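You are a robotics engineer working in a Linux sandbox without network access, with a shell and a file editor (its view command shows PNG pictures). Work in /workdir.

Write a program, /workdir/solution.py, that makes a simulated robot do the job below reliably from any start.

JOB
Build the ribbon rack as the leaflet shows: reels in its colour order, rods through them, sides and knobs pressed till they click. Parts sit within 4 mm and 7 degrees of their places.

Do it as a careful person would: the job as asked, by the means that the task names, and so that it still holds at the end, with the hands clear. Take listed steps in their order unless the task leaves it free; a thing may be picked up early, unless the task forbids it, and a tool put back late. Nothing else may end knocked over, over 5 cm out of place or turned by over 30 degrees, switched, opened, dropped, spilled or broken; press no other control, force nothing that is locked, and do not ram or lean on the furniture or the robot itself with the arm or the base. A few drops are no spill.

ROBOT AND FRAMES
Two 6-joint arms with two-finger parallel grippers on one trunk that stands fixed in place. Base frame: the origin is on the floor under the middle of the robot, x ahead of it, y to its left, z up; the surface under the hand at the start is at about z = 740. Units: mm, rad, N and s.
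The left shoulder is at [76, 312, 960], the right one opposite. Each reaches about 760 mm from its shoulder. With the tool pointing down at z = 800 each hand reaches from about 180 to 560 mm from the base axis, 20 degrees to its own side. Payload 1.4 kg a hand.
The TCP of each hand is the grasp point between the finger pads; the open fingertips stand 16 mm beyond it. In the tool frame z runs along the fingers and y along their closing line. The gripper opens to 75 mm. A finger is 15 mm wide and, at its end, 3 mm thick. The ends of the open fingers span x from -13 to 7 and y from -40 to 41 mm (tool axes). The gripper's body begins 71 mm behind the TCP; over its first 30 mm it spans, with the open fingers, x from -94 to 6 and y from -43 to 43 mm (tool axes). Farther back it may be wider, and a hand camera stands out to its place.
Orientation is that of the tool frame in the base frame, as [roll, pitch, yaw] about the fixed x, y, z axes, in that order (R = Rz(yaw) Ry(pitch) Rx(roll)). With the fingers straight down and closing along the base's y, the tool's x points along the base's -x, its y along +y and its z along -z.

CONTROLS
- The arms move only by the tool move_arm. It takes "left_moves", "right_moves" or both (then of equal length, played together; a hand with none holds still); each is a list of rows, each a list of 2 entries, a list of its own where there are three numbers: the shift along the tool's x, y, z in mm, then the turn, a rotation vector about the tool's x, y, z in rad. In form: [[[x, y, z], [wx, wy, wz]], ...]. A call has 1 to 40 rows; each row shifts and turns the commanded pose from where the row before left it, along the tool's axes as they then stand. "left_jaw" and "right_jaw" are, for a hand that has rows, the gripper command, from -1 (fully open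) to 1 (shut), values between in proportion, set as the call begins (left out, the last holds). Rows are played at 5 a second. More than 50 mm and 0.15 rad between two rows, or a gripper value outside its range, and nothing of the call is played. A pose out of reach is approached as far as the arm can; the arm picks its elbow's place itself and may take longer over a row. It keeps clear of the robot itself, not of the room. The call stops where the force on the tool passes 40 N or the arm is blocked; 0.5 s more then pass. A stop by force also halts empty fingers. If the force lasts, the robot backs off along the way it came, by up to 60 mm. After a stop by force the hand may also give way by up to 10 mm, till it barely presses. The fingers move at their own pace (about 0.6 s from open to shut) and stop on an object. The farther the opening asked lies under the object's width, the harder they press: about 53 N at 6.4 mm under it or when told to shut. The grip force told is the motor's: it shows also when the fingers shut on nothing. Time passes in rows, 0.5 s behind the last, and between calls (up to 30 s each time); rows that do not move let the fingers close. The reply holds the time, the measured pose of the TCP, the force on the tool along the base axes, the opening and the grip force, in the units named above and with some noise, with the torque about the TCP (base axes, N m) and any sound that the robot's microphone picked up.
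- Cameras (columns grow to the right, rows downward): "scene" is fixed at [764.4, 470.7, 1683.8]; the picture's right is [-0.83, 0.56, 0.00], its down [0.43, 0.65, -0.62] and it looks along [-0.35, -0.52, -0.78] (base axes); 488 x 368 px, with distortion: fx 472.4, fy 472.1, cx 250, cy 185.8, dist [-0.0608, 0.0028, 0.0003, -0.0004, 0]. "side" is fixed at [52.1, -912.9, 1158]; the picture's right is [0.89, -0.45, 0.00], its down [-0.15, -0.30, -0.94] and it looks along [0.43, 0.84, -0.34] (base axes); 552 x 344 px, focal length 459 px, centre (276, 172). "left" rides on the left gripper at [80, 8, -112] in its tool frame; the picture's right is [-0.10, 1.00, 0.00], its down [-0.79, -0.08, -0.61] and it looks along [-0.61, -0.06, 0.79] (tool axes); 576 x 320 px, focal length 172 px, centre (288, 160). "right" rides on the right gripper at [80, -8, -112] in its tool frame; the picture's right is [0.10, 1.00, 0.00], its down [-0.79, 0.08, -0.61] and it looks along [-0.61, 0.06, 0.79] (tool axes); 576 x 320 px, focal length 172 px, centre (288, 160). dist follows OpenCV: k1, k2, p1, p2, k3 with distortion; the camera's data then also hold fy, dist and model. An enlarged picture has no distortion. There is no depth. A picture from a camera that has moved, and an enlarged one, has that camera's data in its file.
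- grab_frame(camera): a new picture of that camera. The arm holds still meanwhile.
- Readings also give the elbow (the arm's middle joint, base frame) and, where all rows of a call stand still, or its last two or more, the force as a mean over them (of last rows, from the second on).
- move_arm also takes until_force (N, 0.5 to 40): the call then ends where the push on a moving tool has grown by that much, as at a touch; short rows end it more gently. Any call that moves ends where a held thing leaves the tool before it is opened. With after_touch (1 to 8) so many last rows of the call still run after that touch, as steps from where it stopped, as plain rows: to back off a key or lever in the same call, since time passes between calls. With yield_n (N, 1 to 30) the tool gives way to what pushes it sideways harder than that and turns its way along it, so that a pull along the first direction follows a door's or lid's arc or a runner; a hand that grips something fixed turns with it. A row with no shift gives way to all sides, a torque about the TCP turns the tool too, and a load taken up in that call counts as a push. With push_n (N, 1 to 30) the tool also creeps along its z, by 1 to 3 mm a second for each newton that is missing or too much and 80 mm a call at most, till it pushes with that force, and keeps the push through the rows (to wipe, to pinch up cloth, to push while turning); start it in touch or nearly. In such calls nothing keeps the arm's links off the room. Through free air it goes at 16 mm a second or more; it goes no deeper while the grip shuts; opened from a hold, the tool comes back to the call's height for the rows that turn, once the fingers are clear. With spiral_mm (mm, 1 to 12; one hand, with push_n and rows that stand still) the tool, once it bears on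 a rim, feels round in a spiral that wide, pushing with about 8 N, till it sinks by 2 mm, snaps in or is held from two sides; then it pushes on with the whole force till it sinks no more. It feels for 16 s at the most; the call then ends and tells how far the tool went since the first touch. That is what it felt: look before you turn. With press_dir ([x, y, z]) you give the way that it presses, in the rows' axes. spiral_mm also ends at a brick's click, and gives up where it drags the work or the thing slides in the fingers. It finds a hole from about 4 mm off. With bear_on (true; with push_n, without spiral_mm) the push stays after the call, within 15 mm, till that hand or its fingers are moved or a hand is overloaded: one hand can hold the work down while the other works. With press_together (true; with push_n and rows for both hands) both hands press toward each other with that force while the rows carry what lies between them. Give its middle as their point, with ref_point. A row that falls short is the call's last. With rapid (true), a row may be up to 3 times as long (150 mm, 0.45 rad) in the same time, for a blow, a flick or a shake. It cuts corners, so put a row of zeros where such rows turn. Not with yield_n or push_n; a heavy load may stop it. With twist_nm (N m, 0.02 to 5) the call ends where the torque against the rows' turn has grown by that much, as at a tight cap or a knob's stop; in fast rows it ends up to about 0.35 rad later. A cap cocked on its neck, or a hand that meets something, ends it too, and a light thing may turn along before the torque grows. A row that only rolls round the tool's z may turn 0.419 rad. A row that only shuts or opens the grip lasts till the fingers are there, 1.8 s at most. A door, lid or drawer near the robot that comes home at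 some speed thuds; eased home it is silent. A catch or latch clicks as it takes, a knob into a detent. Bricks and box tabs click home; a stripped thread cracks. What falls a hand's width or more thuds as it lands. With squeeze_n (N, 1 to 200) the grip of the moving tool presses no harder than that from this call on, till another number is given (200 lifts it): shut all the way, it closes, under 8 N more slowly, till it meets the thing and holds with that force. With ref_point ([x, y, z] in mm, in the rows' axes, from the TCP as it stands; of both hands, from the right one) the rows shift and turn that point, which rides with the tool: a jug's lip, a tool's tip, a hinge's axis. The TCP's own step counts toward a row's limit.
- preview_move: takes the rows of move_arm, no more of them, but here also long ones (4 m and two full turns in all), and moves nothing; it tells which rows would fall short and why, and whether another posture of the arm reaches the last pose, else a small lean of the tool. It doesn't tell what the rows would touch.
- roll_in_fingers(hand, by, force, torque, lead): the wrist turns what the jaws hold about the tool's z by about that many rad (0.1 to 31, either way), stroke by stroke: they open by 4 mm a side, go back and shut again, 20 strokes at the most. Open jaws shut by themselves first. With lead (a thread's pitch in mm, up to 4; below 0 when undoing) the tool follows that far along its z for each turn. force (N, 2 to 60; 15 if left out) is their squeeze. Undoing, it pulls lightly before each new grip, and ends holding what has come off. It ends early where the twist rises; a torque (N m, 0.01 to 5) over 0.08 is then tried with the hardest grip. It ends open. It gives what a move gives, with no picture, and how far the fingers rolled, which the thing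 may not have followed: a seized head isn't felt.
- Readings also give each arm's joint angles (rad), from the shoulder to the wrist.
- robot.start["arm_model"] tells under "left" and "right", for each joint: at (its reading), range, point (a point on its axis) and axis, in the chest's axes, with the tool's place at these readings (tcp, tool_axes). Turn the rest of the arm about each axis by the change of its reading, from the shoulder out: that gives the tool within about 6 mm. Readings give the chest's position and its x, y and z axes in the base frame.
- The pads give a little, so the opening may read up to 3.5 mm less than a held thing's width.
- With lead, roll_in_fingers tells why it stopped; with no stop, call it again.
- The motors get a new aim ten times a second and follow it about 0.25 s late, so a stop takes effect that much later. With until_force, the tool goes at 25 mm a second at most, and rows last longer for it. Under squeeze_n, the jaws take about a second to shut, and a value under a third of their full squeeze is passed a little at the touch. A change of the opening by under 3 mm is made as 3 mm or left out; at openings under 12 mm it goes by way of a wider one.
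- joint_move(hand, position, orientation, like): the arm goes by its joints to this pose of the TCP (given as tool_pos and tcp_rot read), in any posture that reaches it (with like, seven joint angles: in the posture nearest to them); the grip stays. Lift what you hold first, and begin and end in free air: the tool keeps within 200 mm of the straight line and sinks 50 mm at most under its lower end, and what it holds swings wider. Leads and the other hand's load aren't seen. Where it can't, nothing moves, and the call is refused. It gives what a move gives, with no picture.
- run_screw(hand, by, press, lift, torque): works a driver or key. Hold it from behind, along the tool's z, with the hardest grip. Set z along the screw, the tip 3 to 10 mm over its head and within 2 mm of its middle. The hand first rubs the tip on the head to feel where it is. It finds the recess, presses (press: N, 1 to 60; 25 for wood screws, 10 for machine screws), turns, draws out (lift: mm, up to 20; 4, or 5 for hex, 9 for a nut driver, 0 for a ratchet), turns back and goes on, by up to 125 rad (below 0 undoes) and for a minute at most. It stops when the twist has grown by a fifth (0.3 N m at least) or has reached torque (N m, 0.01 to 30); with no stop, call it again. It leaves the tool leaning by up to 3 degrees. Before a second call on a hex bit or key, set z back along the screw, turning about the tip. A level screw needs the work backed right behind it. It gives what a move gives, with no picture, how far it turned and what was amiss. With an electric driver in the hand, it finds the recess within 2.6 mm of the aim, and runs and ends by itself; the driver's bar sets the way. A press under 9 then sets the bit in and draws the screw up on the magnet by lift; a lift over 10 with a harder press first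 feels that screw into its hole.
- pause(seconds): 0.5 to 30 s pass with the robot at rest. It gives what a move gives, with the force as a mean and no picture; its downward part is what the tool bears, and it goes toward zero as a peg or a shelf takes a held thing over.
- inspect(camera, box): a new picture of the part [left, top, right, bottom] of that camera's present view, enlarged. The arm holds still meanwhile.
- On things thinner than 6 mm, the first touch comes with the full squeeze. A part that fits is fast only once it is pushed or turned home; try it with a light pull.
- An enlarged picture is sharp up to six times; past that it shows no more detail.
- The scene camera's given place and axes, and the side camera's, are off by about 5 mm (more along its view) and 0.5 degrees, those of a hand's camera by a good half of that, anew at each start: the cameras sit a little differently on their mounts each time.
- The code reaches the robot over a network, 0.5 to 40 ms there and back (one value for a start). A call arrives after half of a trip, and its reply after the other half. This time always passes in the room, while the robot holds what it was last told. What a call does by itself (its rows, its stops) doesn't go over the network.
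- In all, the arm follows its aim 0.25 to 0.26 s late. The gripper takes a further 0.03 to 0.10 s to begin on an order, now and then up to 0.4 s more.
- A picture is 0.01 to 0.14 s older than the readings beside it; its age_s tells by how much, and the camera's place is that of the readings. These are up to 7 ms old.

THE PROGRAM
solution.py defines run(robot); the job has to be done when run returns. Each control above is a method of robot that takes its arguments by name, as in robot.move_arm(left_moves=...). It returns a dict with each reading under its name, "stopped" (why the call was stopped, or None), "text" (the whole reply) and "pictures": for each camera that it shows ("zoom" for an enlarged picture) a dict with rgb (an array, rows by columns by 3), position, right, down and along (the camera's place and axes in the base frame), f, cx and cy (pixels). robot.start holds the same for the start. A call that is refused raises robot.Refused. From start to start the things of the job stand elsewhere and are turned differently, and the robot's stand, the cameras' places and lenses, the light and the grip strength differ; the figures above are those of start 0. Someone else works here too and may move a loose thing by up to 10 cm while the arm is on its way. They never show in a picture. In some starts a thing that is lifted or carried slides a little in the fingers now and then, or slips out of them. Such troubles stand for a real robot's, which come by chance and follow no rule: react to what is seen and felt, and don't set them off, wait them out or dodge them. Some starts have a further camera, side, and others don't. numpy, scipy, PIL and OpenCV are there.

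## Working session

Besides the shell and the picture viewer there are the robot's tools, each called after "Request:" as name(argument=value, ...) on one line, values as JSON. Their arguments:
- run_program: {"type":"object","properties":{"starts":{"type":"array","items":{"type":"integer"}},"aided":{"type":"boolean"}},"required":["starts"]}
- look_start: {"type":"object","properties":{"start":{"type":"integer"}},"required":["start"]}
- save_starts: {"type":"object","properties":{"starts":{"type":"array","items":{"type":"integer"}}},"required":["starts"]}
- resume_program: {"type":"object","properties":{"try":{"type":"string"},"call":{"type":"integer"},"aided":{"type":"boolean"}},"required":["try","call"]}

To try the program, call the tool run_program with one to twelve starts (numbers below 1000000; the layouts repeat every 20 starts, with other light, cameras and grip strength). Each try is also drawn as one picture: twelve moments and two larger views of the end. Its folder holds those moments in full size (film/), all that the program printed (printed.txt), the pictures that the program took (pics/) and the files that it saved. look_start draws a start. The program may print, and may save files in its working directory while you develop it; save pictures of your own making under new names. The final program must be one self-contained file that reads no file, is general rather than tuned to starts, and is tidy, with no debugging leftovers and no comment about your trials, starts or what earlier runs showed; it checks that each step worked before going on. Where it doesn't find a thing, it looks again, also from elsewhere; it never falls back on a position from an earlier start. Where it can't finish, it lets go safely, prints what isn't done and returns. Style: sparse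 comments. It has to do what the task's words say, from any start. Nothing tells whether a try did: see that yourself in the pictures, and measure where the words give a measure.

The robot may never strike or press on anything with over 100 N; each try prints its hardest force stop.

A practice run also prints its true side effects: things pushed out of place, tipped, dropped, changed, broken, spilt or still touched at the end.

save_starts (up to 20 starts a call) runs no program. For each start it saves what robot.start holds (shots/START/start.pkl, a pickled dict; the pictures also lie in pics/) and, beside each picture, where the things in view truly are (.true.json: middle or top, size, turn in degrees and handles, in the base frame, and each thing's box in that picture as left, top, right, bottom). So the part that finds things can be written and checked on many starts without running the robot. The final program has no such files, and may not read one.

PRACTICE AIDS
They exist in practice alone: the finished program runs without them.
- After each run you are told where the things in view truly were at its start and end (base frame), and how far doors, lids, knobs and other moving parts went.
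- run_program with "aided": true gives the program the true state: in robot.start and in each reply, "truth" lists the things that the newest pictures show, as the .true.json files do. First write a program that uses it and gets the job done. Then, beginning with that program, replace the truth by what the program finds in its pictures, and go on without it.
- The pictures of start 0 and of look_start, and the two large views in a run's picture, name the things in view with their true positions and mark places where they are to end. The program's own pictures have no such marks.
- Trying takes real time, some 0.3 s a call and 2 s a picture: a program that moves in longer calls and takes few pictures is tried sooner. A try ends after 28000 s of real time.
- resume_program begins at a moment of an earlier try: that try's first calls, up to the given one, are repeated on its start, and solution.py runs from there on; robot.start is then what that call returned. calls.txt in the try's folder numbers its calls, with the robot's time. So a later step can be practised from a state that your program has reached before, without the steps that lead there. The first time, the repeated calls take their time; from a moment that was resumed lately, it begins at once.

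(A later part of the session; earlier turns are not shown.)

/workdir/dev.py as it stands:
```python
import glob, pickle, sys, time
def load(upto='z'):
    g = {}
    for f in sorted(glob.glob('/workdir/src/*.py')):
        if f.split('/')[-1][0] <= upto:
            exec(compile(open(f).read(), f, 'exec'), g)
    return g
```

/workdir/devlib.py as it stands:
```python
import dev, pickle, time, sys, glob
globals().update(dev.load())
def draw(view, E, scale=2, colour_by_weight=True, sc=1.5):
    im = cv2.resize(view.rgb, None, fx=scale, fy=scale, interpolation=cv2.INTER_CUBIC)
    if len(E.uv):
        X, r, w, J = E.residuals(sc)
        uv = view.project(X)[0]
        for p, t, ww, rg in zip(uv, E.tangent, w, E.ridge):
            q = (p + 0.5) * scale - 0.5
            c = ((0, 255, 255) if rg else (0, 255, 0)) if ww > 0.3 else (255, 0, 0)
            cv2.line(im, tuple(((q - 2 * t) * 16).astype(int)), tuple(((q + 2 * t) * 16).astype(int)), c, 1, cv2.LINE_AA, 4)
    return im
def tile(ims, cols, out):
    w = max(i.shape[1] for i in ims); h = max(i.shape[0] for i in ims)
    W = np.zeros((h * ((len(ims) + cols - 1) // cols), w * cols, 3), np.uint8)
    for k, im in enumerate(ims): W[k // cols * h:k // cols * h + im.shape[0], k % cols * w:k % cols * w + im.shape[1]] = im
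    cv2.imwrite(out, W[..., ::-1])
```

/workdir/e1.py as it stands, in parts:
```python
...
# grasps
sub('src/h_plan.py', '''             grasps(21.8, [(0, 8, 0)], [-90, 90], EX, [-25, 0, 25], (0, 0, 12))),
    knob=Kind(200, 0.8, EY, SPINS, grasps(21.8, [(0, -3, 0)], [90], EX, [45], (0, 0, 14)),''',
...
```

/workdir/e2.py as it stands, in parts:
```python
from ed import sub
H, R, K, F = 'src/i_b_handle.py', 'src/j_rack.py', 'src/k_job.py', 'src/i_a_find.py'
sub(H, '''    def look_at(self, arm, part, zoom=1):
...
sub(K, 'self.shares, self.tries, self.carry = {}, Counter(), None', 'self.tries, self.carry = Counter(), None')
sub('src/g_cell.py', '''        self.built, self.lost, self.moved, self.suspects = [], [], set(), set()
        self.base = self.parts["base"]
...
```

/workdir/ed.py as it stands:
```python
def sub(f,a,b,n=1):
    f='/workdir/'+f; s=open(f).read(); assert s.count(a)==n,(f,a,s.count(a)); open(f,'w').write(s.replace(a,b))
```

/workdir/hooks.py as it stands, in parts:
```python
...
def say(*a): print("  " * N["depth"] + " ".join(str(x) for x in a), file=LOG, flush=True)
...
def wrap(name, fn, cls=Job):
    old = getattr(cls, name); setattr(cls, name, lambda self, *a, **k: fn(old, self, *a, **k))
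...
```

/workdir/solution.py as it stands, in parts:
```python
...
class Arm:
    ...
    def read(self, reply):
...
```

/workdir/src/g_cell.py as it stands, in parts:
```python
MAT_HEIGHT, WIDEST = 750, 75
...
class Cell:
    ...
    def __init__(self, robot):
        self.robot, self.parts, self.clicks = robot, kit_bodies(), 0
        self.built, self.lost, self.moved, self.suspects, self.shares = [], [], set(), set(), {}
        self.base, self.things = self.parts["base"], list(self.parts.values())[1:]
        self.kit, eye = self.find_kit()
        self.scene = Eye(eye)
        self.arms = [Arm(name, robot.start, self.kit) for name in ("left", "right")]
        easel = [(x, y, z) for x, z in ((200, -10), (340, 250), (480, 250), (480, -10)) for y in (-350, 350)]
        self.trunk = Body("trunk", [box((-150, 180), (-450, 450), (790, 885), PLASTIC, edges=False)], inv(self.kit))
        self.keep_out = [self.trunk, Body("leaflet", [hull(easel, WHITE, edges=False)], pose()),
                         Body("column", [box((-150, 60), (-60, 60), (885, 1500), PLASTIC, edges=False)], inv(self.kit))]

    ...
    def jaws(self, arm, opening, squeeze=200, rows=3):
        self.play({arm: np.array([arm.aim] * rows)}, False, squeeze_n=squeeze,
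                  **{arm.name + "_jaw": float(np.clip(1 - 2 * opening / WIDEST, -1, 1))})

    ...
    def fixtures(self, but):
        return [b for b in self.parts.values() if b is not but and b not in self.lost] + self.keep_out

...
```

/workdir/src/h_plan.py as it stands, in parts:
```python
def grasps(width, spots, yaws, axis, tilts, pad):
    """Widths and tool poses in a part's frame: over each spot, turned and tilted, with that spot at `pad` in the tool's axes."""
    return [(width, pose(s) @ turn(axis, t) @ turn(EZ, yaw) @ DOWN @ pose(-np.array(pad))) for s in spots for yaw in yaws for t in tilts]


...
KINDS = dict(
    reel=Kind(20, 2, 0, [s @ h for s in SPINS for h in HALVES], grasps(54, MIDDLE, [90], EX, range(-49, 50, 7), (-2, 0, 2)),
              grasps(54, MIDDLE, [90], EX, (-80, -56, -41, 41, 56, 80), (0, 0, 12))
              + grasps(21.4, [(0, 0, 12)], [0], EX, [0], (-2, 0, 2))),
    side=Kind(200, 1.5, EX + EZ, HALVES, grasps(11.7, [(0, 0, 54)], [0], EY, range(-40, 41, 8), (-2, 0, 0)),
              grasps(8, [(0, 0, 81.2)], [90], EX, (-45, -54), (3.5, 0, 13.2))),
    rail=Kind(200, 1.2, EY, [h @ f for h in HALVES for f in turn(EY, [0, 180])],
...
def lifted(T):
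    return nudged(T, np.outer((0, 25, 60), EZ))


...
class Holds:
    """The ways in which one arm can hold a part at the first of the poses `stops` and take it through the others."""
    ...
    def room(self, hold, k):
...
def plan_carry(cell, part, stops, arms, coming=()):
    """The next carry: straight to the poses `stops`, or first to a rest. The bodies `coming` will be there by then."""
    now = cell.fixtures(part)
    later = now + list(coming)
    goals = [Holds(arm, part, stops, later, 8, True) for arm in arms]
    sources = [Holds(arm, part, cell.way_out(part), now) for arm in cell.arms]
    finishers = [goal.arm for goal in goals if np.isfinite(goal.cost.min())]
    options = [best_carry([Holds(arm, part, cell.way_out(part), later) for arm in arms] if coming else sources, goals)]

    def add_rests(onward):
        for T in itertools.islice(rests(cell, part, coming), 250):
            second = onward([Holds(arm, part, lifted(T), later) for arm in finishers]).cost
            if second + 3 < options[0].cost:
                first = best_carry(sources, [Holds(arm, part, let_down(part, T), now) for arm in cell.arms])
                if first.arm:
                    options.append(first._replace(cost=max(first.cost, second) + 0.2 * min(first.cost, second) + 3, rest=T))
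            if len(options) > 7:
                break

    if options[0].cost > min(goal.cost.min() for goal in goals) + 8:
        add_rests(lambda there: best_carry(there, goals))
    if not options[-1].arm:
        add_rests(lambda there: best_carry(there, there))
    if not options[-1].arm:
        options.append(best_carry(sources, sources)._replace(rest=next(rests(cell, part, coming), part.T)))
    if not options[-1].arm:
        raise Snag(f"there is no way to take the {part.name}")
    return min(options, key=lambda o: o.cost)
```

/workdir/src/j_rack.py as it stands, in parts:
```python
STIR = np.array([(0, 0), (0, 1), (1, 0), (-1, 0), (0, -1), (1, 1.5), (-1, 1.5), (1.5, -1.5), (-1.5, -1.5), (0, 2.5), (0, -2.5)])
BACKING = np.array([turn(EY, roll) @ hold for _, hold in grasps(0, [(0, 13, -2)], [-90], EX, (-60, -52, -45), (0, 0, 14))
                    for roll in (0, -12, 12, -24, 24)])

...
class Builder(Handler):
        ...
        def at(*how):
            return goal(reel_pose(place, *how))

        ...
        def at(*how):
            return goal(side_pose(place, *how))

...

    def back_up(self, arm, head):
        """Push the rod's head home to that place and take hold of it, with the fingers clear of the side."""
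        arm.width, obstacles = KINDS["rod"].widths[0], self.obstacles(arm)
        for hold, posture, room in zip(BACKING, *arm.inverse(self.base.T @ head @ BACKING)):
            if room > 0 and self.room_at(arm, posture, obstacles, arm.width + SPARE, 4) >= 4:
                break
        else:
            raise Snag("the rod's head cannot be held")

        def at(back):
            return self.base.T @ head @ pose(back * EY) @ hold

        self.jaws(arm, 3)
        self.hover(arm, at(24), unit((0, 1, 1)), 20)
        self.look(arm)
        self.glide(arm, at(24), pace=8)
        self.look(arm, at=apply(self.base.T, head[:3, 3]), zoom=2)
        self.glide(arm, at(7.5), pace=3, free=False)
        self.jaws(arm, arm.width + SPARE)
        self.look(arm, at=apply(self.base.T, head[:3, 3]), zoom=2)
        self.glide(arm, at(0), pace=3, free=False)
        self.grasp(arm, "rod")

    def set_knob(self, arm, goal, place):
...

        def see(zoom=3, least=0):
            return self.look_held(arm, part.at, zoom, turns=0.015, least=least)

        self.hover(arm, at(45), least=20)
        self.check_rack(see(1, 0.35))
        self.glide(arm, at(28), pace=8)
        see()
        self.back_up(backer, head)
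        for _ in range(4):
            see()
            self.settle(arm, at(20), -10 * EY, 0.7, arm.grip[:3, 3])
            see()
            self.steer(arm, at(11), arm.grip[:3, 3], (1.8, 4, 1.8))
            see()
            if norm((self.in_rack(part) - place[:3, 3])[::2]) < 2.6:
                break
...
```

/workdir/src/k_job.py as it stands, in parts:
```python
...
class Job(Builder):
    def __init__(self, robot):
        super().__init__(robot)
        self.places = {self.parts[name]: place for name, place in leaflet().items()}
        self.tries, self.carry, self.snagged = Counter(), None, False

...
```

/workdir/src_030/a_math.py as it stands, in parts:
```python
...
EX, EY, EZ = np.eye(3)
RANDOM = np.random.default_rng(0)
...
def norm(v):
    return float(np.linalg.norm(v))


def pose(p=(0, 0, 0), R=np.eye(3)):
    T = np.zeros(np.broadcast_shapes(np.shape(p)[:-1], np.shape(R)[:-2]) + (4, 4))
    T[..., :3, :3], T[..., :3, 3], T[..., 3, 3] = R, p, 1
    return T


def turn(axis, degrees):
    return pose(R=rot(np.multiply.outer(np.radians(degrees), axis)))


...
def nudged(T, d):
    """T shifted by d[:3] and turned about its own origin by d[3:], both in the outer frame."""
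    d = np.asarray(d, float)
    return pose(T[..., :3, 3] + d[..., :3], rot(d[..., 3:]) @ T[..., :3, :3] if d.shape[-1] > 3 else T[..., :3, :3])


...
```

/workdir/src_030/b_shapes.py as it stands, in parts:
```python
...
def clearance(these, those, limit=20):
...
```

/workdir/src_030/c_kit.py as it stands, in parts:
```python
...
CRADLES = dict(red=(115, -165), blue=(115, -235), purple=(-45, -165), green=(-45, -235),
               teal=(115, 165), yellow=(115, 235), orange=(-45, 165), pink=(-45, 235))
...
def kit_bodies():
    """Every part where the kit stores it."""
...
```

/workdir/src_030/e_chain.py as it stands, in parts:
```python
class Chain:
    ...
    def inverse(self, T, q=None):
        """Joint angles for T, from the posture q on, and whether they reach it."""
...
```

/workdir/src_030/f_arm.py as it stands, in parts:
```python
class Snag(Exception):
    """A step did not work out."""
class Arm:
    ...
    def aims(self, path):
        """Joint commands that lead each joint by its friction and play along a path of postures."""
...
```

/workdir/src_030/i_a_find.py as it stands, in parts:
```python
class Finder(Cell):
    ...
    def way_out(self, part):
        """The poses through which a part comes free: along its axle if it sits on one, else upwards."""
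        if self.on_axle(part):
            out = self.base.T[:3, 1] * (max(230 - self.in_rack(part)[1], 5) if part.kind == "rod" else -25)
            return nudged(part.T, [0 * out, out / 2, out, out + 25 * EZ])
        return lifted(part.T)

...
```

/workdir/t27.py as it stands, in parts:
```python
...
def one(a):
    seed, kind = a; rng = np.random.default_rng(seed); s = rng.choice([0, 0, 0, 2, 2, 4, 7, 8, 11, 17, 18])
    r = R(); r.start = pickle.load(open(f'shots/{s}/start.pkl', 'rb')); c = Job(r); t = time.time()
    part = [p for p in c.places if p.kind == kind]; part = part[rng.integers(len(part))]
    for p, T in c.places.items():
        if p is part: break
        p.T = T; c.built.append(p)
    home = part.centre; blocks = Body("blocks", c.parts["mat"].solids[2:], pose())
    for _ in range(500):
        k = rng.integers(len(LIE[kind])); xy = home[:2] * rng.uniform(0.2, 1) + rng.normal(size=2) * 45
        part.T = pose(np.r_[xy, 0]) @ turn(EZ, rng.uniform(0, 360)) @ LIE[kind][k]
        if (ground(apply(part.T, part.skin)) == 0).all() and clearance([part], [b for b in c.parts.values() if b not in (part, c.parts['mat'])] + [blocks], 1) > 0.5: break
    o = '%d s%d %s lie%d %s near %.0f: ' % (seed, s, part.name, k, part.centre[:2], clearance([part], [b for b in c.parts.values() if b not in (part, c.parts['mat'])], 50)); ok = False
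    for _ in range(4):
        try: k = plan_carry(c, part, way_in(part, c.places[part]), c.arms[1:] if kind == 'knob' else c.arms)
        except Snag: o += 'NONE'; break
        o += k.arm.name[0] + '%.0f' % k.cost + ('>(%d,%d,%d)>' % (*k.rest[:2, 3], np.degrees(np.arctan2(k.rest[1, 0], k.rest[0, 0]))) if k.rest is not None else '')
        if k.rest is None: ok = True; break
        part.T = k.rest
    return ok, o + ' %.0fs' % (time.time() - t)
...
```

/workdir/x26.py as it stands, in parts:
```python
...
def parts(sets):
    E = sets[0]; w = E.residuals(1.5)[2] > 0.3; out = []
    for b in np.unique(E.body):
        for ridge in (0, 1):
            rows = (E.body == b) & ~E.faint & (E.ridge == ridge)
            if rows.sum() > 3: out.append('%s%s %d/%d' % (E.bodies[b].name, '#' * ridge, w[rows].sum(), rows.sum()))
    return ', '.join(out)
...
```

```bash
cd /workdir && python3 - <<'E'
from ed import sub
sub('t27.py', "    o = '%d s%d", """    if kind == 'side':
        others = [b for b in c.parts.values() if b not in (part, c.parts['mat'])] + [blocks]
        while True:
            g = rng.choice([-1, 1]); y = np.sign(home[1]) * rng.uniform(130, 375)
            part.T = pose((35 * abs(y) / 375 + rng.normal() * 10, y, 5.9)) @ turn(EZ, rng.normal() * 15) @ turn(EX, 90 * g) @ pose(12 * EZ)
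            while clearance([part], others, 1) < 0.2: part.T = nudged(part.T, EZ)
            k = int(part.T[1, 2] > 0)
            if part.at[2] < 32: break
    o = 'z%.0f ' % part.at[2] + '%d s%d""")
E
export OMP_NUM_THREADS=1 OPENBLAS_NUM_THREADS=1; time python3 t27.py side 24
```

```text
BAD z25 0 s17 right side lie1 [ -11. -104.] near 1: NONE 5s
BAD z25 1 s4 right side lie1 [  26. -118.] near 1: NONE 7s
BAD z28 2 s17 left side lie0 [ 24. 242.] near 0: NONE 6s
BAD z28 3 s11 left side lie0 [ 22. 197.] near 0: NONE 9s
BAD z28 4 s8 right side lie0 [  14. -360.] near 0: NONE 5s
BAD z28 5 s8 right side lie0 [  38. -247.] near 0: NONE 5s
BAD z28 6 s2 right side lie1 [  16. -215.] near 0: NONE 7s
BAD z28 7 s18 right side lie1 [  23. -219.] near 0: NONE 8s
BAD z30 8 s8 left side lie1 [ -9. 254.] near 1: NONE 6s
BAD z31 9 s2 right side lie0 [  -5. -255.] near 1: NONE 7s
BAD z28 10 s11 right side lie0 [  30. -247.] near 0: NONE 8s
BAD z25 11 s0 left side lie0 [-15.  96.] near 1: NONE 9s
ok  z28 12 s7 left side lie1 [ 14. 239.] near 0: l10>(35,267,0)>l1 3s
BAD z28 13 s17 right side lie1 [  11. -221.] near 0: NONE 5s
BAD z30 14 s0 right side lie1 [  23. -250.] near 1: NONE 6s
BAD z18 15 s18 right side lie0 [  34. -388.] near 27: NONE 8s
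BAD z28 16 s4 right side lie0 [  49. -237.] near 0: NONE 7s
BAD z28 17 s11 right side lie0 [ -33. -172.] near 0: NONE 9s
ok  z28 18 s17 left side lie1 [ 15. 203.] near 0: l13>(0,267,0)>l4 3s
ok  z31 19 s7 left side lie0 [ 49. 316.] near 1: r10>(35,-153,0)>r1 5s
BAD z25 20 s17 left side lie0 [ -8. 110.] near 1: NONE 6s
BAD z28 21 s2 right side lie1 [  10. -236.] near 0: NONE 7s
BAD z31 22 s11 left side lie1 [ 60. 307.] near 1: NONE 9s
BAD z27 23 s0 right side lie1 [  28. -246.] near 1: NONE 6s
side 3 / 24
real	1m33.679s
user	3m0.039s
sys	0m0.510s
```

```bash
cd /workdir && cat > x30.py <<'E'
from devlib import *
np.set_printoptions(suppress=True, linewidth=200, precision=2, floatmode='fixed')
class R: pass
for s in (0, 2):
  r = R(); r.start = pickle.load(open(f'shots/{s}/start.pkl', 'rb')); c = Job(r); part = c.parts['right side']
  for p, T in c.places.items():
    if p is part: break
    p.T = T
  c.parts['right knob'].T = c.parts['right rod'].T = pose((0, 0, -500))
  K = KINDS['side']; tilts = (-20, -36, -45, -54, -70, -90)
  g = grasps(8, [(0, 0, 81.2)], [90, -90], EX, tilts, (3.5, 0, 13.2)); K.widths, K.holds = (np.array(a) for a in zip(*g)); K.fine = 0
  for y, sg in ((-250, 1), (-250, -1), (250, 1), (250, -1)):
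    part.T = pose((20, y, 25)) @ turn(EX, 90 * sg) @ pose(-35 * EZ)
    for arm in c.arms:
        H = Holds(arm, part, c.way_out(part), c.fixtures(part)); out = []
        for j in range(len(H.cost)):
            ks = np.flatnonzero(np.isfinite(H.cost[j])); out.append('%4.0f/%-4.0f' % (H.cost[j].min(), max(H.room(j, k) for k in ks)) if len(ks) else '    -    ')
        print(s, y, 'peg to y%+d' % -sg, arm.name[0], *out)
E
python3 x30.py
```

```text
0 -250 peg to y-1 l     -         -         -         -         -         -         -         -         -         -         -         -    
0 -250 peg to y-1 r     -         -         -         -         -        1/8        -         -         -         -        1/8       1/8   
0 -250 peg to y+1 l     -         -         -         -         -         -         -         -         -         -         -         -    
0 -250 peg to y+1 r     -        4/-14     3/-14     2/-2      1/8       1/8        -        3/-9      3/-2      2/2       1/8       1/8   
0 250 peg to y-1 l     -         -         -         -         -         -         -         -         -         -         -        1/1   
0 250 peg to y-1 r     -        3/-18     3/-20     2/-17     1/1        -         -         -         -         -         -         -    
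0 250 peg to y+1 l     -        3/2       3/3       2/3       1/3       1/3        -        3/-9      3/-4      2/-3      1/-3      1/-1  
0 250 peg to y+1 r     -         -         -         -         -         -         -         -         -         -         -         -    
2 -250 peg to y-1 l     -         -         -         -         -         -         -         -         -         -         -         -    
2 -250 peg to y-1 r     -         -         -         -         -         -         -         -         -         -        1/8       1/8   
2 -250 peg to y+1 l     -         -         -         -         -         -         -         -         -         -         -         -    
2 -250 peg to y+1 r     -        3/-14     3/-14     2/-2      1/8       1/8        -        3/-9      3/-2      2/2       1/8       1/8   
2 250 peg to y-1 l     -         -         -         -         -         -         -         -         -         -         -        1/1   
2 250 peg to y-1 r     -        3/-18     3/-20     2/-17     1/1       1/1        -         -         -         -         -         -    
2 250 peg to y+1 l     -        3/2       3/3       2/3       1/3       1/3        -        3/-9      3/-4      2/-3      2/-3       -    
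2 250 peg to y+1 r     -         -         -         -         -         -         -         -         -         -         -         -    
```

```bash
cd /workdir && python3 - <<'E'
from ed import sub
sub('src/h_plan.py', "grasps(8, [(0, 0, 81.2)], [90], EX, (-45, -54), (3.5, 0, 13.2))", "grasps(8, [(0, 0, 81.2)], [90, -90], EX, (-45, -53, -60, -80), (3.5, 0, 13.2))")
E
export OMP_NUM_THREADS=1 OPENBLAS_NUM_THREADS=1; time python3 t27.py side 24
```

```text
BAD z25 0 s17 right side lie1 [ -11. -104.] near 1: NONE 7s
BAD z25 1 s4 right side lie1 [  26. -118.] near 1: NONE 8s
BAD z28 2 s17 left side lie0 [ 24. 242.] near 0: NONE 7s
ok  z28 3 s11 left side lie0 [ 22. 197.] near 0: r11>(70,-268,0)>r1 5s
ok  z28 4 s8 right side lie0 [  14. -360.] near 0: r7>(-90,229,89)>r2 5s
ok  z28 5 s8 right side lie0 [  38. -247.] near 0: r5>(-90,229,89)>r2 5s
ok  z28 6 s2 right side lie1 [  16. -215.] near 0: r11>(70,-268,0)>r1 5s
ok  z28 7 s18 right side lie1 [  23. -219.] near 0: r12>(35,-153,0)>r1 5s
BAD z30 8 s8 left side lie1 [ -9. 254.] near 1: NONE 8s
ok  z31 9 s2 right side lie0 [  -5. -255.] near 1: r12>(70,-268,0)>r1 5s
ok  z28 10 s11 right side lie0 [  30. -247.] near 0: r5>(35,152,0)>r1 10s
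BAD z25 11 s0 left side lie0 [-15.  96.] near 1: NONE 11s
ok  z28 12 s7 left side lie1 [ 14. 239.] near 0: l10>(35,267,0)>l1 3s
ok  z28 13 s17 right side lie1 [  11. -221.] near 0: r11>(0,-268,0)>r1 3s
ok  z30 14 s0 right side lie1 [  23. -250.] near 1: r10>(0,-268,0)>r1 4s
ok  z18 15 s18 right side lie0 [  34. -388.] near 27: r3>(35,152,0)>l3 9s
ok  z28 16 s4 right side lie0 [  49. -237.] near 0: r7>(35,152,0)>r3 8s
BAD z28 17 s11 right side lie0 [ -33. -172.] near 0: NONE 11s
ok  z28 18 s17 left side lie1 [ 15. 203.] near 0: l13>(0,267,0)>l4 2s
ok  z31 19 s7 left side lie0 [ 49. 316.] near 1: r10>(35,-153,0)>r1 3s
ok  z25 20 s17 left side lie0 [ -8. 110.] near 1: r4>(-90,229,89)>r2 7s
ok  z28 21 s2 right side lie1 [  10. -236.] near 0: r11>(70,-268,0)>r1 5s
ok  z31 22 s11 left side lie1 [ 60. 307.] near 1: l10>(35,152,0)>r1 3s
ok  z27 23 s0 right side lie1 [  28. -246.] near 1: r11>(0,-268,0)>r1 5s
side 18 / 24
real	1m27.777s
user	2m48.868s
sys	0m0.433s
```

```bash
cd /workdir; for d in runs/029_* runs/030_*; do echo "$(basename $d): $(grep -h SNAG $d/log.txt | sed 's/ *SNAG //; s/the //g; s/a move was cut short: stopped in row [0-9]* //; s/; commanded.*//' | uniq -c | awk '{$1=$1; printf "%s; ", $0}' | cut -c1-330)"; done; grep -h "side effects\|hardest\|pushed\|dropped" runs/030_*/*.txt | head -5; ls runs/030_start60
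```

```text
029_start49: 
029_start51: 2 yellow reel does not go in; 
029_start53: 
029_start54: 
029_start55: 1 right side does not find its slot; 1 grip on knob missed; 1 rail is not where it was; 
029_start57: 1 green reel does not go in; 3 right side does not find its slot; 4 right hand does not know its way; 
029_start58: 1 left hand cannot get there; 1 left side does not find its slot; 1 grip on rod missed; 6 there is no way to take right rod; 
029_start59: 1 grip on knob missed; 1 left knob does not click; 1 right hand cannot get there; 5 there is no way to take left knob; 
029_start62: 1 right knob does not click; 
029_start64: 1 right hand cannot get there; 
029_start66: 1 grip on knob missed; 
029_start67: 1 grip on knob missed; 
030_start60: 1 left side does not find its slot; 2 left hand does not know its way; 
030_start61: 9 left knob does not click; 1 (left hand): held thing left tool; 2 right hand does not know its way; 
030_start63: 1 right side does not find its slot; 
030_start65: 1 (right hand): held thing left tool; 3 left side does not find its slot; 
030_start68: 
030_start70: 
030_start72: 1 (left hand): held thing left tool; 8 there is no way to take teal reel; 
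030_start75: 1 blue reel has shifted in hand; 1 teal reel has shifted in hand; 
030_start76: 
030_start77: 2 right side does not find its slot; 9 left hand does not know its way; 
030_start78: 1 left side does not find its slot; 1 grip on rod missed; 
030_start79: 1 red reel has shifted in hand; 
calls.txt
ck_118.pkl
ck_141.pkl
ck_164.pkl
ck_187.pkl
ck_209.pkl
ck_23.pkl
ck_274.pkl
ck_341.pkl
ck_376.pkl
ck_453.pkl
ck_46.pkl
ck_544.pkl
ck_584.pkl
ck_597.pkl
ck_655.pkl
ck_68.pkl
ck_724.pkl
ck_760.pkl
ck_90.pkl
ck_start.pkl
dump.pkl
film
film.png
log.txt
ov
pics
printed.txt
solution.py
```

```bash
cd /workdir && cat x25.py; python3 x25.py 2>&1 | cut -c1-260 | head -40
```

```text
import re, glob, numpy as np
for f in sorted(glob.glob('runs/030_*/log.txt')):
    on = False
    for l in open(f):
        if 'set_side' in l: on = True; print(); print(f[-10:-8], l.split()[-1][0], end=': ')
        elif 'CHECKPOINT' in l or 'press' in l: on = False
        elif on and ' look ' in l:
            m = re.search(r'\| ([\d.]+) \[(.*?)\] r \[(.*?)\]', l)
            p, r = np.array(m[2].split(), float), np.array(m[3].split(), float)
            if p[2] > 45: print('//', end=' '); continue
            s = np.sign(p[1]); lean = np.radians(r[0] * s); tip = np.radians(-r[1]); drop = 12.3 * np.cos(tip) + 40 * np.sin(tip)
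            zc = p[2] - drop - 5.85 * np.sin(lean); yc = abs(p[1]) + drop * np.sin(lean) - 5.85 - 40 * np.radians(r[2]) * s
            yw = yc - (25.9 - zc) * np.sin(lean)
            print('(z%.1f y%.1f w%.1f l%.1f)' % (zc - 18, yc, yw, r[0] * s), end=' ')

60 l: // // (z1.5 y56.3 w55.7 l5.1) (z-0.0 y56.4 w55.7 l4.8) (z0.2 y56.4 w55.9 l3.7) (z0.1 y56.5 w55.8 l5.1) (z8.0 y61.5 w61.5 l6.7) (z1.9 y56.5 w55.7 l6.9) (z1.0 y56.5 w55.8 l6.6) (z0.2 y56.6 w55.8 l5.6) (z0.1 y56.6 w55.7 l6.6) // (z1.3 y56.1 w55.7 l3.9) (z-0
60 l: // // (z1.8 y56.1 w55.5 l4.9) (z-0.2 y56.3 w55.6 l4.8) (z-0.0 y56.2 w55.7 l3.9) (z-0.0 y56.2 w55.6 l4.9) // (z3.8 y56.2 w55.7 l7.0) (z0.0 y56.7 w55.7 l6.7) (z0.1 y56.6 w55.9 l5.6) (z0.1 y56.7 w55.8 l6.7) // (z1.8 y56.0 w55.6 l3.7) (z-0.1 y56.0 w55.5 l3.2
60 r: // // (z4.2 y55.4 w55.1 l4.6) (z-4.8 y56.2 w55.2 l4.6) (z-11.1 y55.7 w55.7 l-0.0) 
61 l: // // (z3.1 y55.9 w55.4 l5.2) (z-0.8 y56.0 w55.3 l4.4) (z-0.5 y56.1 w55.5 l4.0) (z-0.6 y56.0 w55.3 l4.7) // (z1.0 y56.2 w55.4 l6.9) (z0.4 y56.0 w55.2 l6.1) (z0.0 y55.9 w55.2 l5.0) (z-0.1 y56.2 w55.3 l6.6) // (z2.1 y55.5 w55.1 l3.5) (z-0.6 y55.6 w55.2 l2.
61 r: // // (z4.0 y55.3 w54.9 l5.2) (z-4.5 y56.0 w55.0 l4.5) (z-11.2 y55.4 w55.6 l-0.4) 
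63 l: // // (z1.9 y55.9 w55.3 l4.8) (z-0.1 y55.9 w55.3 l4.5) (z-1.5 y56.0 w55.5 l3.6) (z-4.2 y56.3 w55.3 l4.6) (z-9.3 y56.0 w56.0 l0.1) 
63 r: // // (z4.1 y54.7 w54.3 l5.1) (z-1.1 y55.1 w54.3 l4.6) (z-0.8 y55.1 w54.6 l3.3) (z-1.0 y54.9 w54.2 l4.2) // (z3.8 y54.7 w54.3 l6.4) (z-1.0 y55.5 w54.5 l6.3) (z-1.8 y55.5 w54.7 l5.0) (z-0.8 y55.5 w54.5 l6.8) // (z2.9 y54.6 w54.3 l3.3) (z-1.0 y54.6 w54.2 l
63 r: // // (z2.9 y54.9 w54.5 l5.0) (z-0.6 y55.2 w54.5 l4.8) (z-1.0 y55.1 w54.5 l3.7) (z-1.0 y55.3 w54.5 l4.9) // (z2.2 y55.2 w54.5 l6.6) (z-0.8 y55.7 w54.7 l6.7) (z-0.6 y55.6 w54.8 l5.1) (z-0.8 y55.6 w54.6 l6.8) // (z2.1 y54.9 w54.5 l4.0) (z-0.6 y54.9 w54.4 l
65 l: // // (z1.6 y55.9 w55.4 l4.8) (z0.5 y56.0 w55.4 l4.7) (z0.2 y56.1 w55.5 l3.8) (z0.1 y56.0 w55.4 l4.6) // (z2.2 y56.1 w55.4 l7.0) (z0.3 y56.3 w55.5 l6.3) (z0.4 y56.2 w55.6 l5.2) (z0.3 y56.5 w55.6 l6.7) // (z2.6 y55.6 w55.3 l3.6) (z0.1 y55.6 w55.2 l3.0) (z
65 l: // // (z3.3 y55.7 w55.3 l4.9) (z0.4 y55.9 w55.3 l4.7) (z0.2 y55.8 w55.3 l3.8) (z0.4 y56.0 w55.3 l4.9) // (z2.8 y56.2 w55.6 l7.1) (z-0.1 y56.2 w55.3 l6.6) (z0.3 y56.2 w55.5 l5.7) (z0.2 y56.4 w55.5 l6.9) // (z1.2 y55.8 w55.3 l3.7) (z-0.2 y55.7 w55.3 l3.1) 
65 r: // // (z3.5 y54.6 w54.2 l4.9) (z-0.3 y55.3 w54.6 l4.8) (z-0.5 y55.5 w54.9 l4.1) (z-2.0 y55.2 w54.3 l5.1) // (z3.8 y54.8 w54.4 l6.7) (z0.0 y55.7 w54.7 l6.9) (z-1.0 y57.8 w56.8 l6.0) (z-1.0 y57.5 w56.4 l7.5) // (z3.0 y54.8 w54.5 l3.4) (z0.0 y55.3 w54.8 l3.
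65 r: // // (z1.7 y55.1 w54.6 l4.9) (z-0.2 y55.6 w54.9 l5.2) (z-0.5 y58.2 w57.5 l4.4) (z-0.8 y58.0 w57.1 l5.7) // (z4.4 y55.0 w54.6 l6.9) (z-0.5 y57.0 w56.0 l6.9) (z-0.9 y57.8 w56.8 l5.9) (z-1.2 y57.6 w56.4 l7.3) // (z2.7 y54.9 w54.6 l3.3) (z0.1 y55.3 w54.9 l3
65 r: // // (z2.8 y55.1 w54.7 l4.6) (z-4.1 y55.7 w54.8 l4.5) (z-11.3 y55.3 w55.3 l-0.1) 
68 l: // // (z0.5 y55.2 w54.6 l5.0) (z0.2 y55.3 w54.7 l4.8) (z0.3 y55.2 w54.7 l3.8) (z0.4 y55.3 w54.6 l5.1) // (z1.7 y55.2 w54.4 l7.0) (z0.8 y55.3 w54.5 l6.7) (z-0.6 y55.8 w54.9 l5.8) (z-1.4 y55.8 w54.8 l6.5) // (z2.0 y54.8 w54.4 l3.5) (z-4.8 y55.0 w54.3 l3.2)
68 r: // // (z3.1 y55.3 w54.8 l5.1) (z-1.2 y55.5 w54.7 l4.6) (z-1.4 y55.4 w54.8 l3.6) (z-1.3 y55.5 w54.7 l4.8) // (z3.2 y55.5 w55.0 l7.2) (z-0.9 y55.9 w54.9 l6.4) (z-1.4 y55.8 w54.9 l5.3) (z-2.5 y56.6 w55.6 l5.9) // (z2.9 y55.2 w54.9 l3.7) (z-4.6 y55.3 w54.7 l
70 l: // // (z1.9 y55.7 w55.2 l4.9) (z-1.5 y56.2 w55.4 l5.0) (z-3.0 y56.1 w55.4 l4.0) (z-10.7 y55.6 w55.5 l0.1) 
70 r: // // (z3.5 y55.2 w54.8 l5.0) (z-3.0 y55.6 w54.7 l4.8) (z-11.0 y55.1 w55.2 l-0.2) 
75 l: // // (z2.4 y55.5 w55.1 l4.6) (z0.3 y56.0 w55.4 l4.8) (z0.0 y56.0 w55.5 l3.6) (z-1.2 y56.1 w55.3 l5.1) // (z-1.0 y56.7 w55.6 l7.1) (z-1.5 y56.4 w55.3 l6.6) (z-1.5 y56.2 w55.3 l5.6) (z-1.6 y56.2 w55.1 l6.8) // (z2.5 y55.3 w55.0 l3.7) (z-0.4 y55.3 w54.9 l3
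75 r: // // // (z2.8 y55.6 w55.2 l5.0) (z-4.1 y56.0 w55.1 l4.7) (z-11.2 y55.1 w55.1 l0.1) 
76 l: // // (z1.6 y55.7 w55.1 l5.2) (z-0.0 y55.9 w55.3 l4.8) (z0.2 y55.8 w55.3 l3.9) (z0.1 y55.9 w55.2 l4.9) // (z0.6 y56.2 w55.3 l7.3) (z0.3 y56.1 w55.2 l6.8) (z0.3 y56.0 w55.2 l5.7) (z0.3 y56.2 w55.3 l6.9) // (z1.5 y55.5 w55.1 l3.7) (z0.0 y55.5 w55.1 l3.3) (
76 r: // // (z3.2 y55.3 w54.9 l4.7) (z-3.7 y55.7 w54.8 l4.7) (z-11.1 y55.1 w55.2 l-0.4) 
77 l: // // (z0.2 y56.4 w55.8 l4.9) (z-2.4 y56.9 w55.9 l5.6) (z-4.4 y56.7 w55.9 l4.0) (z-10.2 y56.0 w55.9 l0.3) 
77 r: // // (z2.5 y55.6 w55.1 l5.1) (z-0.4 y55.8 w55.1 l5.0) (z-0.9 y55.7 w55.1 l3.8) (z-0.9 y55.8 w55.0 l4.9) // (z4.1 y55.6 w55.1 l7.2) (z-0.2 y56.1 w55.1 l6.9) (z-0.4 y56.2 w55.3 l6.3) (z-0.3 y56.1 w55.1 l6.7) // (z4.8 y55.0 w54.8 l3.5) (z-0.6 y55.4 w54.9 l
77 r: // // (z5.3 y55.1 w54.9 l4.8) (z-0.7 y55.7 w55.0 l4.8) (z-1.4 y55.5 w54.9 l3.9) (z-0.9 y56.0 w55.2 l5.2) // (z6.1 y55.3 w55.1 l6.7) (z-0.0 y56.0 w55.1 l6.6) (z0.9 y56.7 w56.0 l5.8) (z0.4 y56.1 w55.3 l6.8) // (z6.6 y54.8 w54.7 l3.3) (z-0.7 y55.4 w54.9 l3.
77 r: // // (z4.8 y55.1 w54.8 l5.0) (z-1.0 y55.7 w54.9 l4.9) (z-1.5 y55.5 w54.9 l4.1) (z-2.0 y55.9 w55.0 l5.3) // (z6.4 y55.3 w55.1 l6.8) (z-0.2 y56.0 w55.1 l6.7) (z-0.1 y56.2 w55.3 l6.1) (z0.1 y56.4 w55.5 l6.8) // (z4.2 y54.9 w54.7 l3.2) (z-1.3 y55.2 w54.8 l2
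78 l: // // (z2.7 y55.5 w55.1 l4.8) (z-0.6 y55.6 w55.0 l4.1) (z-0.0 y55.8 w55.4 l3.3) (z-0.2 y55.8 w55.1 l4.5) // (z2.6 y55.7 w55.1 l6.8) (z0.1 y55.7 w54.9 l6.1) (z0.3 y56.0 w55.3 l5.2) (z0.1 y56.0 w55.2 l6.2) // (z3.7 y54.9 w54.7 l2.9) (z-0.2 y55.3 w54.9 l2.9
78 l: // // (z1.6 y55.5 w54.9 l5.4) (z-1.7 y55.4 w54.6 l4.5) (z-0.3 y55.4 w54.8 l3.8) (z-0.3 y55.3 w54.7 l4.7) // (z2.5 y55.7 w55.0 l7.1) (z-0.1 y56.1 w55.2 l6.6) (z0.1 y56.0 w55.2 l5.5) (z-1.9 y56.2 w55.0 l7.0) // (z2.9 y55.2 w54.9 l3.6) (z-3.9 y55.3 w54.7 l3
78 r: // // (z5.0 y55.2 w55.0 l4.7) (z-0.8 y55.7 w55.0 l4.6) (z-5.9 y56.1 w55.2 l3.7) (z-10.3 y55.2 w55.2 l-0.0) 
79 l: // // (z2.9 y55.6 w55.1 l5.2) (z-0.1 y55.6 w55.0 l4.6) (z-0.4 y55.6 w55.1 l3.8) (z-0.4 y55.7 w55.0 l4.5) // (z1.8 y55.9 w55.1 l7.0) (z-0.0 y56.0 w55.2 l6.3) (z-0.5 y56.9 w56.1 l5.5) (z0.0 y55.8 w54.9 l6.3) // (z1.1 y55.4 w55.0 l3.5) (z-0.7 y55.3 w54.9 l2
79 r: // // (z3.3 y55.4 w55.0 l4.7) (z-0.6 y55.7 w55.0 l4.6) (z-1.0 y55.6 w55.0 l3.5) (z-0.8 y55.7 w55.0 l4.8) // (z3.7 y55.5 w55.0 l6.9) (z-0.3 y56.0 w55.0 l6.8) (z-0.4 y56.1 w55.2 l6.1) (z-0.3 y55.8 w54.9 l6.2) // (z3.4 y55.2 w55.0 l3.5) (z-3.9 y55.5 w54.9 l
```

Request:
save_starts(starts=[80,82,84,85,88,91,89,93,98,61,72,77])

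```text
shots/80: start.pkl, pics/000_scene.true.json, pics/000_right.true.json, pics/000_left.true.json, pics/000_side.true.json
shots/82: start.pkl, pics/000_scene.true.json, pics/000_right.true.json, pics/000_left.true.json, pics/000_side.true.json
shots/84: start.pkl, pics/000_scene.true.json, pics/000_right.true.json, pics/000_left.true.json, pics/000_side.true.json
shots/85: start.pkl, pics/000_scene.true.json, pics/000_right.true.json, pics/000_left.true.json, pics/000_side.true.json
shots/88: start.pkl, pics/000_scene.true.json, pics/000_right.true.json, pics/000_left.true.json, pics/000_side.true.json
shots/91: start.pkl, pics/000_scene.true.json, pics/000_right.true.json, pics/000_left.true.json, pics/000_side.true.json
shots/89: start.pkl, pics/000_scene.true.json, pics/000_right.true.json, pics/000_left.true.json, pics/000_side.true.json
shots/93: start.pkl, pics/000_scene.true.json, pics/000_right.true.json, pics/000_left.true.json, pics/000_side.true.json
shots/98: start.pkl, pics/000_scene.true.json, pics/000_right.true.json, pics/000_left.true.json, pics/000_side.true.json
shots/61: start.pkl, pics/000_scene.true.json, pics/000_right.true.json, pics/000_left.true.json, pics/000_side.true.json
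shots/72: start.pkl, pics/000_scene.true.json, pics/000_right.true.json, pics/000_left.true.json, pics/000_side.true.json
shots/77: start.pkl, pics/000_scene.true.json, pics/000_right.true.json, pics/000_left.true.json, pics/000_side.true.json
```

```bash
cd /workdir && cat t24.py; cat build.py; cat devlib.py
```

```text
from rl import *
# dry run of the steps with a robot that does exactly as told and looks that see nothing new
job = job_at('024_start38', 375)
import types
def play(self, aims, free=True, **k):
    for arm, a in aims.items():
        arm.aim = a[-1]; way = arm.heading
        dr = arm.drag(a[-1]); arm.q = a[-1] - np.where(way > 0, dr[1], np.where(way < 0, dr[0], 0)); arm.slack = way.copy()
        if arm.name + '_jaw' in k: arm.opening = max((1 - k[arm.name + '_jaw']) * 37.5, arm.width)
        if arm.load: arm.load.T = arm.tool @ arm.grip
    if sys._getframe(1).f_code.co_name == 'press': self.clicks += 1
def look(self, arm, loose=(), *a, **k): return {b: 0.8 for b in [self.base, *dict(loose)]}
Job.play, Job.look = play, look
Job.survey = lambda self: None
t0 = time.time()
for name in ('left rod', 'right rod', 'right knob', 'left knob', 'rail'):
    job.install(job.parts[name]); print(name, job.parts[name] in job.built, round(time.time() - t0))
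job = job_at('024_start38', 55)
for part in list(job.places)[:10]:
    job.install(part); print(part.name, part in job.built, round(time.time() - t0))
for name in ('left knob', 'left rod', 'rail'):
    part = job.parts[name]; arms = job.arms
    job.carry = plan_carry(job, part, job.base.T @ way_in(part, job.places[part]), arms); job.pick(part, job.carry)
    arm = job.carry.arm; arm.grip = turn(EY, 50) @ arm.grip; job.shed(arm); print('shed', part.centre, round(time.time() - t0)); job.lost = []
import sys, glob
upto = sys.argv[1]; extra = sys.argv[2:]
parts = [open(f).read().strip('\n') for f in sorted(glob.glob('/workdir/src/*.py')) if f.split('/')[-1][0] <= upto]
parts += [open(f).read().strip('\n') for f in extra]
open('/workdir/solution.py', 'w').write('\n\n\n'.join(parts) + '\n')
import dev, pickle, time, sys, glob
globals().update(dev.load())
def draw(view, E, scale=2, colour_by_weight=True, sc=1.5):
    im = cv2.resize(view.rgb, None, fx=scale, fy=scale, interpolation=cv2.INTER_CUBIC)
    if len(E.uv):
        X, r, w, J = E.residuals(sc)
        uv = view.project(X)[0]
        for p, t, ww, rg in zip(uv, E.tangent, w, E.ridge):
            q = (p + 0.5) * scale - 0.5
            c = ((0, 255, 255) if rg else (0, 255, 0)) if ww > 0.3 else (255, 0, 0)
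            cv2.line(im, tuple(((q - 2 * t) * 16).astype(int)), tuple(((q + 2 * t) * 16).astype(int)), c, 1, cv2.LINE_AA, 4)
    return im
def tile(ims, cols, out):
    w = max(i.shape[1] for i in ims); h = max(i.shape[0] for i in ims)
    W = np.zeros((h * ((len(ims) + cols - 1) // cols), w * cols, 3), np.uint8)
    for k, im in enumerate(ims): W[k // cols * h:k // cols * h + im.shape[0], k % cols * w:k % cols * w + im.shape[1]] = im
    cv2.imwrite(out, W[..., ::-1])
```

```bash
cd /workdir && python3 - <<'E'
from ed import sub
sub('src/k_job.py', "self.tries, self.carry, self.snagged = Counter(), None, False", "self.carry, self.snagged = None, False")
sub('src/g_cell.py', "self.robot, self.parts, self.clicks = robot, kit_bodies(), 0", "self.robot, self.parts, self.clicks, self.tries = robot, kit_bodies(), 0, Counter()")
sub('src/h_plan.py', '''    finishers = [goal.arm''', '''    if cell.tries[part] > 2:  # favour other grasps than those that failed
        for holds in sources:
            holds.cost += RANDOM.uniform(0, 4, (len(holds.cost), 1))
    finishers = [goal.arm''')
sub('src/j_rack.py', '''    def back_up(self, arm, head):''', '''    def back_up(self, arm, head, tries):''')
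sub('src/j_rack.py', '''        for hold, posture, room in zip(BACKING, *arm.inverse(self.base.T @ head @ BACKING)):''', '''        holds = np.roll(BACKING, -((tries - 1) // 2), 0).reshape(-1, 4, 4)
        for hold, posture, room in zip(holds, *arm.inverse(self.base.T @ head @ holds)):''')
sub('src/j_rack.py', "self.back_up(backer, head)", "self.back_up(backer, head, self.tries[part])")
sub('src/j_rack.py', '''BACKING = np.array([turn(EY, roll) @ hold for _, hold in grasps(0, [(0, 13, -2)], [-90], EX, (-60, -52, -45), (0, 0, 14))
                    for roll in (0, -12, 12, -24, 24)])''', '''BACKING = np.array([turn(EY, (0, -12, 12, -24, 24)) @ hold for _, hold in grasps(0, [(0, 13, -2)], [-90], EX, (-60, -52, -45), (0, 0, 14))])''')
E
python3 - <<'E'
import pickle, json
plan = {80: [('left side', 0.45)], 82: [('right side', 0.4)], 84: [('left rod', 0.5), ('rail', 0.4)], 85: [('right knob', 0.5), ('left knob', 0.75)], 88: [('blue reel', 0.55), ('green reel', 0.85)], 91: [('right rod', 0.6), ('purple reel', 0.4)]}
keys = {s: [*pickle.load(open(f'/workdir/shots/{s}/start.pkl', 'rb'))['left_tool_pos'], *pickle.load(open(f'/workdir/shots/{s}/start.pkl', 'rb'))['right_tool_pos']] for s in [80, 82, 84, 85, 88, 91, 89, 93, 98, 61, 72, 77]}
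print(keys)
open('/workdir/inject.py', 'w').write('INJECT = %r\n' % [(keys[s], plan.get(s, [])) for s in keys] + '''
def h_inject(old, self, aims, free=True, **k):
    if "drops" not in N:
        here = np.r_[self.robot.start["left_tool_pos"], self.robot.start["right_tool_pos"]]; key, drops = min(INJECT, key=lambda x: norm(here - x[0]))
        N["drops"] = dict(drops) if norm(here - key) < 3 and "RESUME" not in globals() else {}; say("DROPS", N["drops"])
    arm = list(aims)[0]
    if sys._getframe(2).f_code.co_name == "travel" and arm.load and arm.load.name in N["drops"] and len(aims[arm]) > 8:
        share = N["drops"].pop(arm.load.name); old(self, {arm: aims[arm][:int(len(aims[arm]) * share)]}); say("INJECTED DROP", arm.load.name, arm.load.centre)
        self.jaws(arm, WIDEST); self.jaws(arm, 0); raise Snag("injected drop")
    return old(self, aims, free, **k)
wrap("play", h_inject)
''')
E
grep -n "_getframe" hooks.py
```

```text
{80: [332.4, 214.3, 968.4, 272.6, -440.6, 965.7], 82: [318.0, 99.4, 970.0, 257.1, -468.6, 965.2], 84: [348.0, 192.6, 969.8, 284.1, -420.3, 1001.7], 85: [303.0, 137.0, 1016.2, 272.7, -443.1, 965.5], 88: [306.5, 133.1, 1007.9, 274.7, -445.8, 1006.4], 91: [337.2, 209.0, 967.9, 275.6, -439.2, 965.7], 89: [301.6, 152.5, 999.1, 259.1, -468.1, 965.3], 93: [298.3, 149.7, 968.6, 278.2, -441.9, 994.5], 98: [352.4, 282.0, 968.4, 301.8, -388.1, 965.1], 61: [343.7, 201.3, 969.4, 314.8, -129.7, 974.1], 72: [296.4, 159.0, 968.4, 277.5, -444.1, 1005.7], 77: [300.1, 144.0, 968.4, 273.1, -444.3, 965.7]}
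94:        if sys._getframe(2).f_code.co_name == "press": say("push", *["%s F %s at %s" % (a.name, a.force, a.tool[:3, 3]) for a in aims])
```

```bash
cd /workdir && sed -i 's/if sys._getframe(2).f_code.co_name == "press": say/if "press" in (sys._getframe(2).f_code.co_name, sys._getframe(4).f_code.co_name): say/' hooks.py && export OMP_NUM_THREADS=1 OPENBLAS_NUM_THREADS=1 && sed -i 's/    job.install(job.parts\[name\]); print/    job.install(job.parts[name]); print/' t24.py && (python3 t24.py 2>&1 | tail -22 &  python3 t21.py 80 82 84 88 91 98 77 2>&1 | cut -c1-330; wait)
```

```text
left rod True 3
right rod True 25
right knob True 27
left knob True 47
rail True 49
pink reel True 58
purple reel True 64
blue reel True 70
teal reel True 76
red reel True 83
orange reel True 89
yellow reel True 94
green reel True 103
left side True 105
right side True 106
shed [ 18.9 240.0  12.6] 122
shed [ 19.0 320.0  35.6] 128
shed [-80.0 280.0  16.9] 134
80 [ 398.00 -144.00] 94s pre:r1 pink:r2 purple:r1 blue:r1 teal:l4 red:r1 orange:r2 yellow:r7 green:r1 lside:l2 rside:r1 lrod:l8>(-45,356,0)>l5 rrod:r9>(0,270,135)>l5 rknob:r8>(35,152,-90)>r5 lknob:l9>(0,191,-45)>r5 rail:r1
82 [ 343.00 -191.00] 96s pre:r1 pink:r1 purple:r1 blue:r1 teal:r2 red:r1 orange:r1 yellow:r4 green:r1 lside:l3 rside:r1 lrod:l8>(0,270,135)>l5 rrod:r9>(0,270,135)>l5 rknob:r10>(70,152,-90)>r6 lknob:r9>(70,191,-90)>r5 rail:r1
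84 [444.00 -84.00] 115s pre:r7 pink:r4 purple:r3 blue:r4 teal:l5 red:r2 orange:r4 yellow:l7>(-90,191,89)>r4 green:r2 lside:l2 rside:r1 lrod:l5 rrod:r9>(0,270,135)>l5 rknob:r6 lknob:l9>(-90,191,-45)>r5 rail:r7
88 [ 440.00 -127.00] 95s pre:r6 pink:r3 purple:r2 blue:r3 teal:l6 red:r2 orange:r3 yellow:l6>(-90,191,89)>r2 green:r1 lside:l2 rside:r1 lrod:l5 rrod:r9>(0,270,135)>l5 rknob:r7 lknob:l9>(0,191,-45)>r5 rail:r6
91 [ 344.00 -147.00] 59s pre:r1 pink:r2 purple:r1 blue:r1 teal:r3 red:r1 orange:r2 yellow:r4 green:r1 lside:l1 rside:r1 lrod:l8>(0,270,135)>l5 rrod:r9>(0,270,135)>l5 rknob:r9>(70,152,-90)>r5 lknob:r8>(70,152,-90)>r5 rail:r1
98 [390.00 -36.00] 53s pre:r4 pink:l3 purple:r2 blue:r3 teal:l4 red:r1 orange:l2 yellow:l3 green:r3 lside:l1 rside:r1 lrod:l9>(-90,279,0)>l5 rrod:r14>(-15,267,89)>l6 rknob:r6 lknob:l8>(0,191,-90)>r5 rail:r4
77 [ 496.00 -138.00] 78s pre:r12>(-90,-345,0)> pink:r4 purple:r6 blue:r9>(-45,-191,0)>r6 teal:l12>(-90,229,89)>r7 red:r5 orange:r4 yellow:l8>(-90,191,89)>r2 green:r1 lside:l4 rside:r2 lrod:l5 rrod:r9>(-95,267,89)>l5 rknob:r8>(-90,152,-90)>r5 lknob:l9>(-90,191,-45)>r5 rail:r3
```

```bash
cd /workdir && python3 - <<'E'
from ed import sub
sub('src/h_plan.py', '''            second = onward([Holds(arm, part, lifted(T), later) for arm in finishers]).cost
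            if second + 3 < options[0].cost:
''', '''            toll = 15 if part.kind == "reel" and tuple(T[:2, 3]) not in CRADLES.values() else 3  # a reel may roll on the mat
            if toll >= options[0].cost:
                break
            second = onward([Holds(arm, part, lifted(T), later) for arm in finishers]).cost
            if second + toll < options[0].cost:
''')
sub('src/h_plan.py', "0.2 * min(first.cost, second) + 3, rest=T", "0.2 * min(first.cost, second) + toll, rest=T")
E
python3 - <<'E'
import sys; sys.path.insert(0,'/workdir')
from devlib import *
S={(x,y) for x in (-90, -45, 0, 35, 70, 115, 150) for y in np.arange(-345, 346, 38.3)}; print([c for c in CRADLES.values() if c in S])
E
export OMP_NUM_THREADS=1 OPENBLAS_NUM_THREADS=1; python3 t21.py 84 88 77 98 2>&1 | cut -c1-330
```

```text
[]
84 [444.00 -84.00] 73s pre:r7 pink:r4 purple:r3 blue:r4 teal:l5 red:r2 orange:r4 yellow:l8>(-45,165,0)>r4 green:r2 lside:l2 rside:r1 lrod:l5 rrod:r9>(0,270,135)>l5 rknob:r6 lknob:l9>(-90,191,-45)>r5 rail:r7
88 [ 440.00 -127.00] 67s pre:r6 pink:r3 purple:r2 blue:r3 teal:l6 red:r2 orange:r3 yellow:l7>(-45,165,0)>r2 green:r1 lside:l2 rside:r1 lrod:l5 rrod:r9>(0,270,135)>l5 rknob:r7 lknob:l9>(0,191,-45)>r5 rail:r6
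77 [ 496.00 -138.00] 88s pre:r12>(-90,-345,0)> pink:r4 purple:r6 blue:r10>(-45,-165,0)>r6 teal:r13>(-45,235,0)>r8 red:r5 orange:r4 yellow:l8>(-45,165,0)>r3 green:r1 lside:l4 rside:r2 lrod:l5 rrod:r9>(-95,267,89)>l5 rknob:r8>(-90,152,-90)>r5 lknob:l9>(-90,191,-45)>r5 rail:r3
98 [390.00 -36.00] 54s pre:r4 pink:l3 purple:r2 blue:r3 teal:l4 red:r1 orange:l2 yellow:l3 green:r3 lside:l1 rside:r1 lrod:l9>(-90,279,0)>l5 rrod:r14>(-15,267,89)>l6 rknob:r6 lknob:l8>(0,191,-90)>r5 rail:r4
```

```bash
cd /workdir && rm -rf src_031 && cp -r src src_031 && python3 build.py z hooks.py inject.py && cd /tmp && python3 -c "exec(compile(open('/workdir/solution.py').read(),'s','exec')); print('ok')"
```

```text
ok
```

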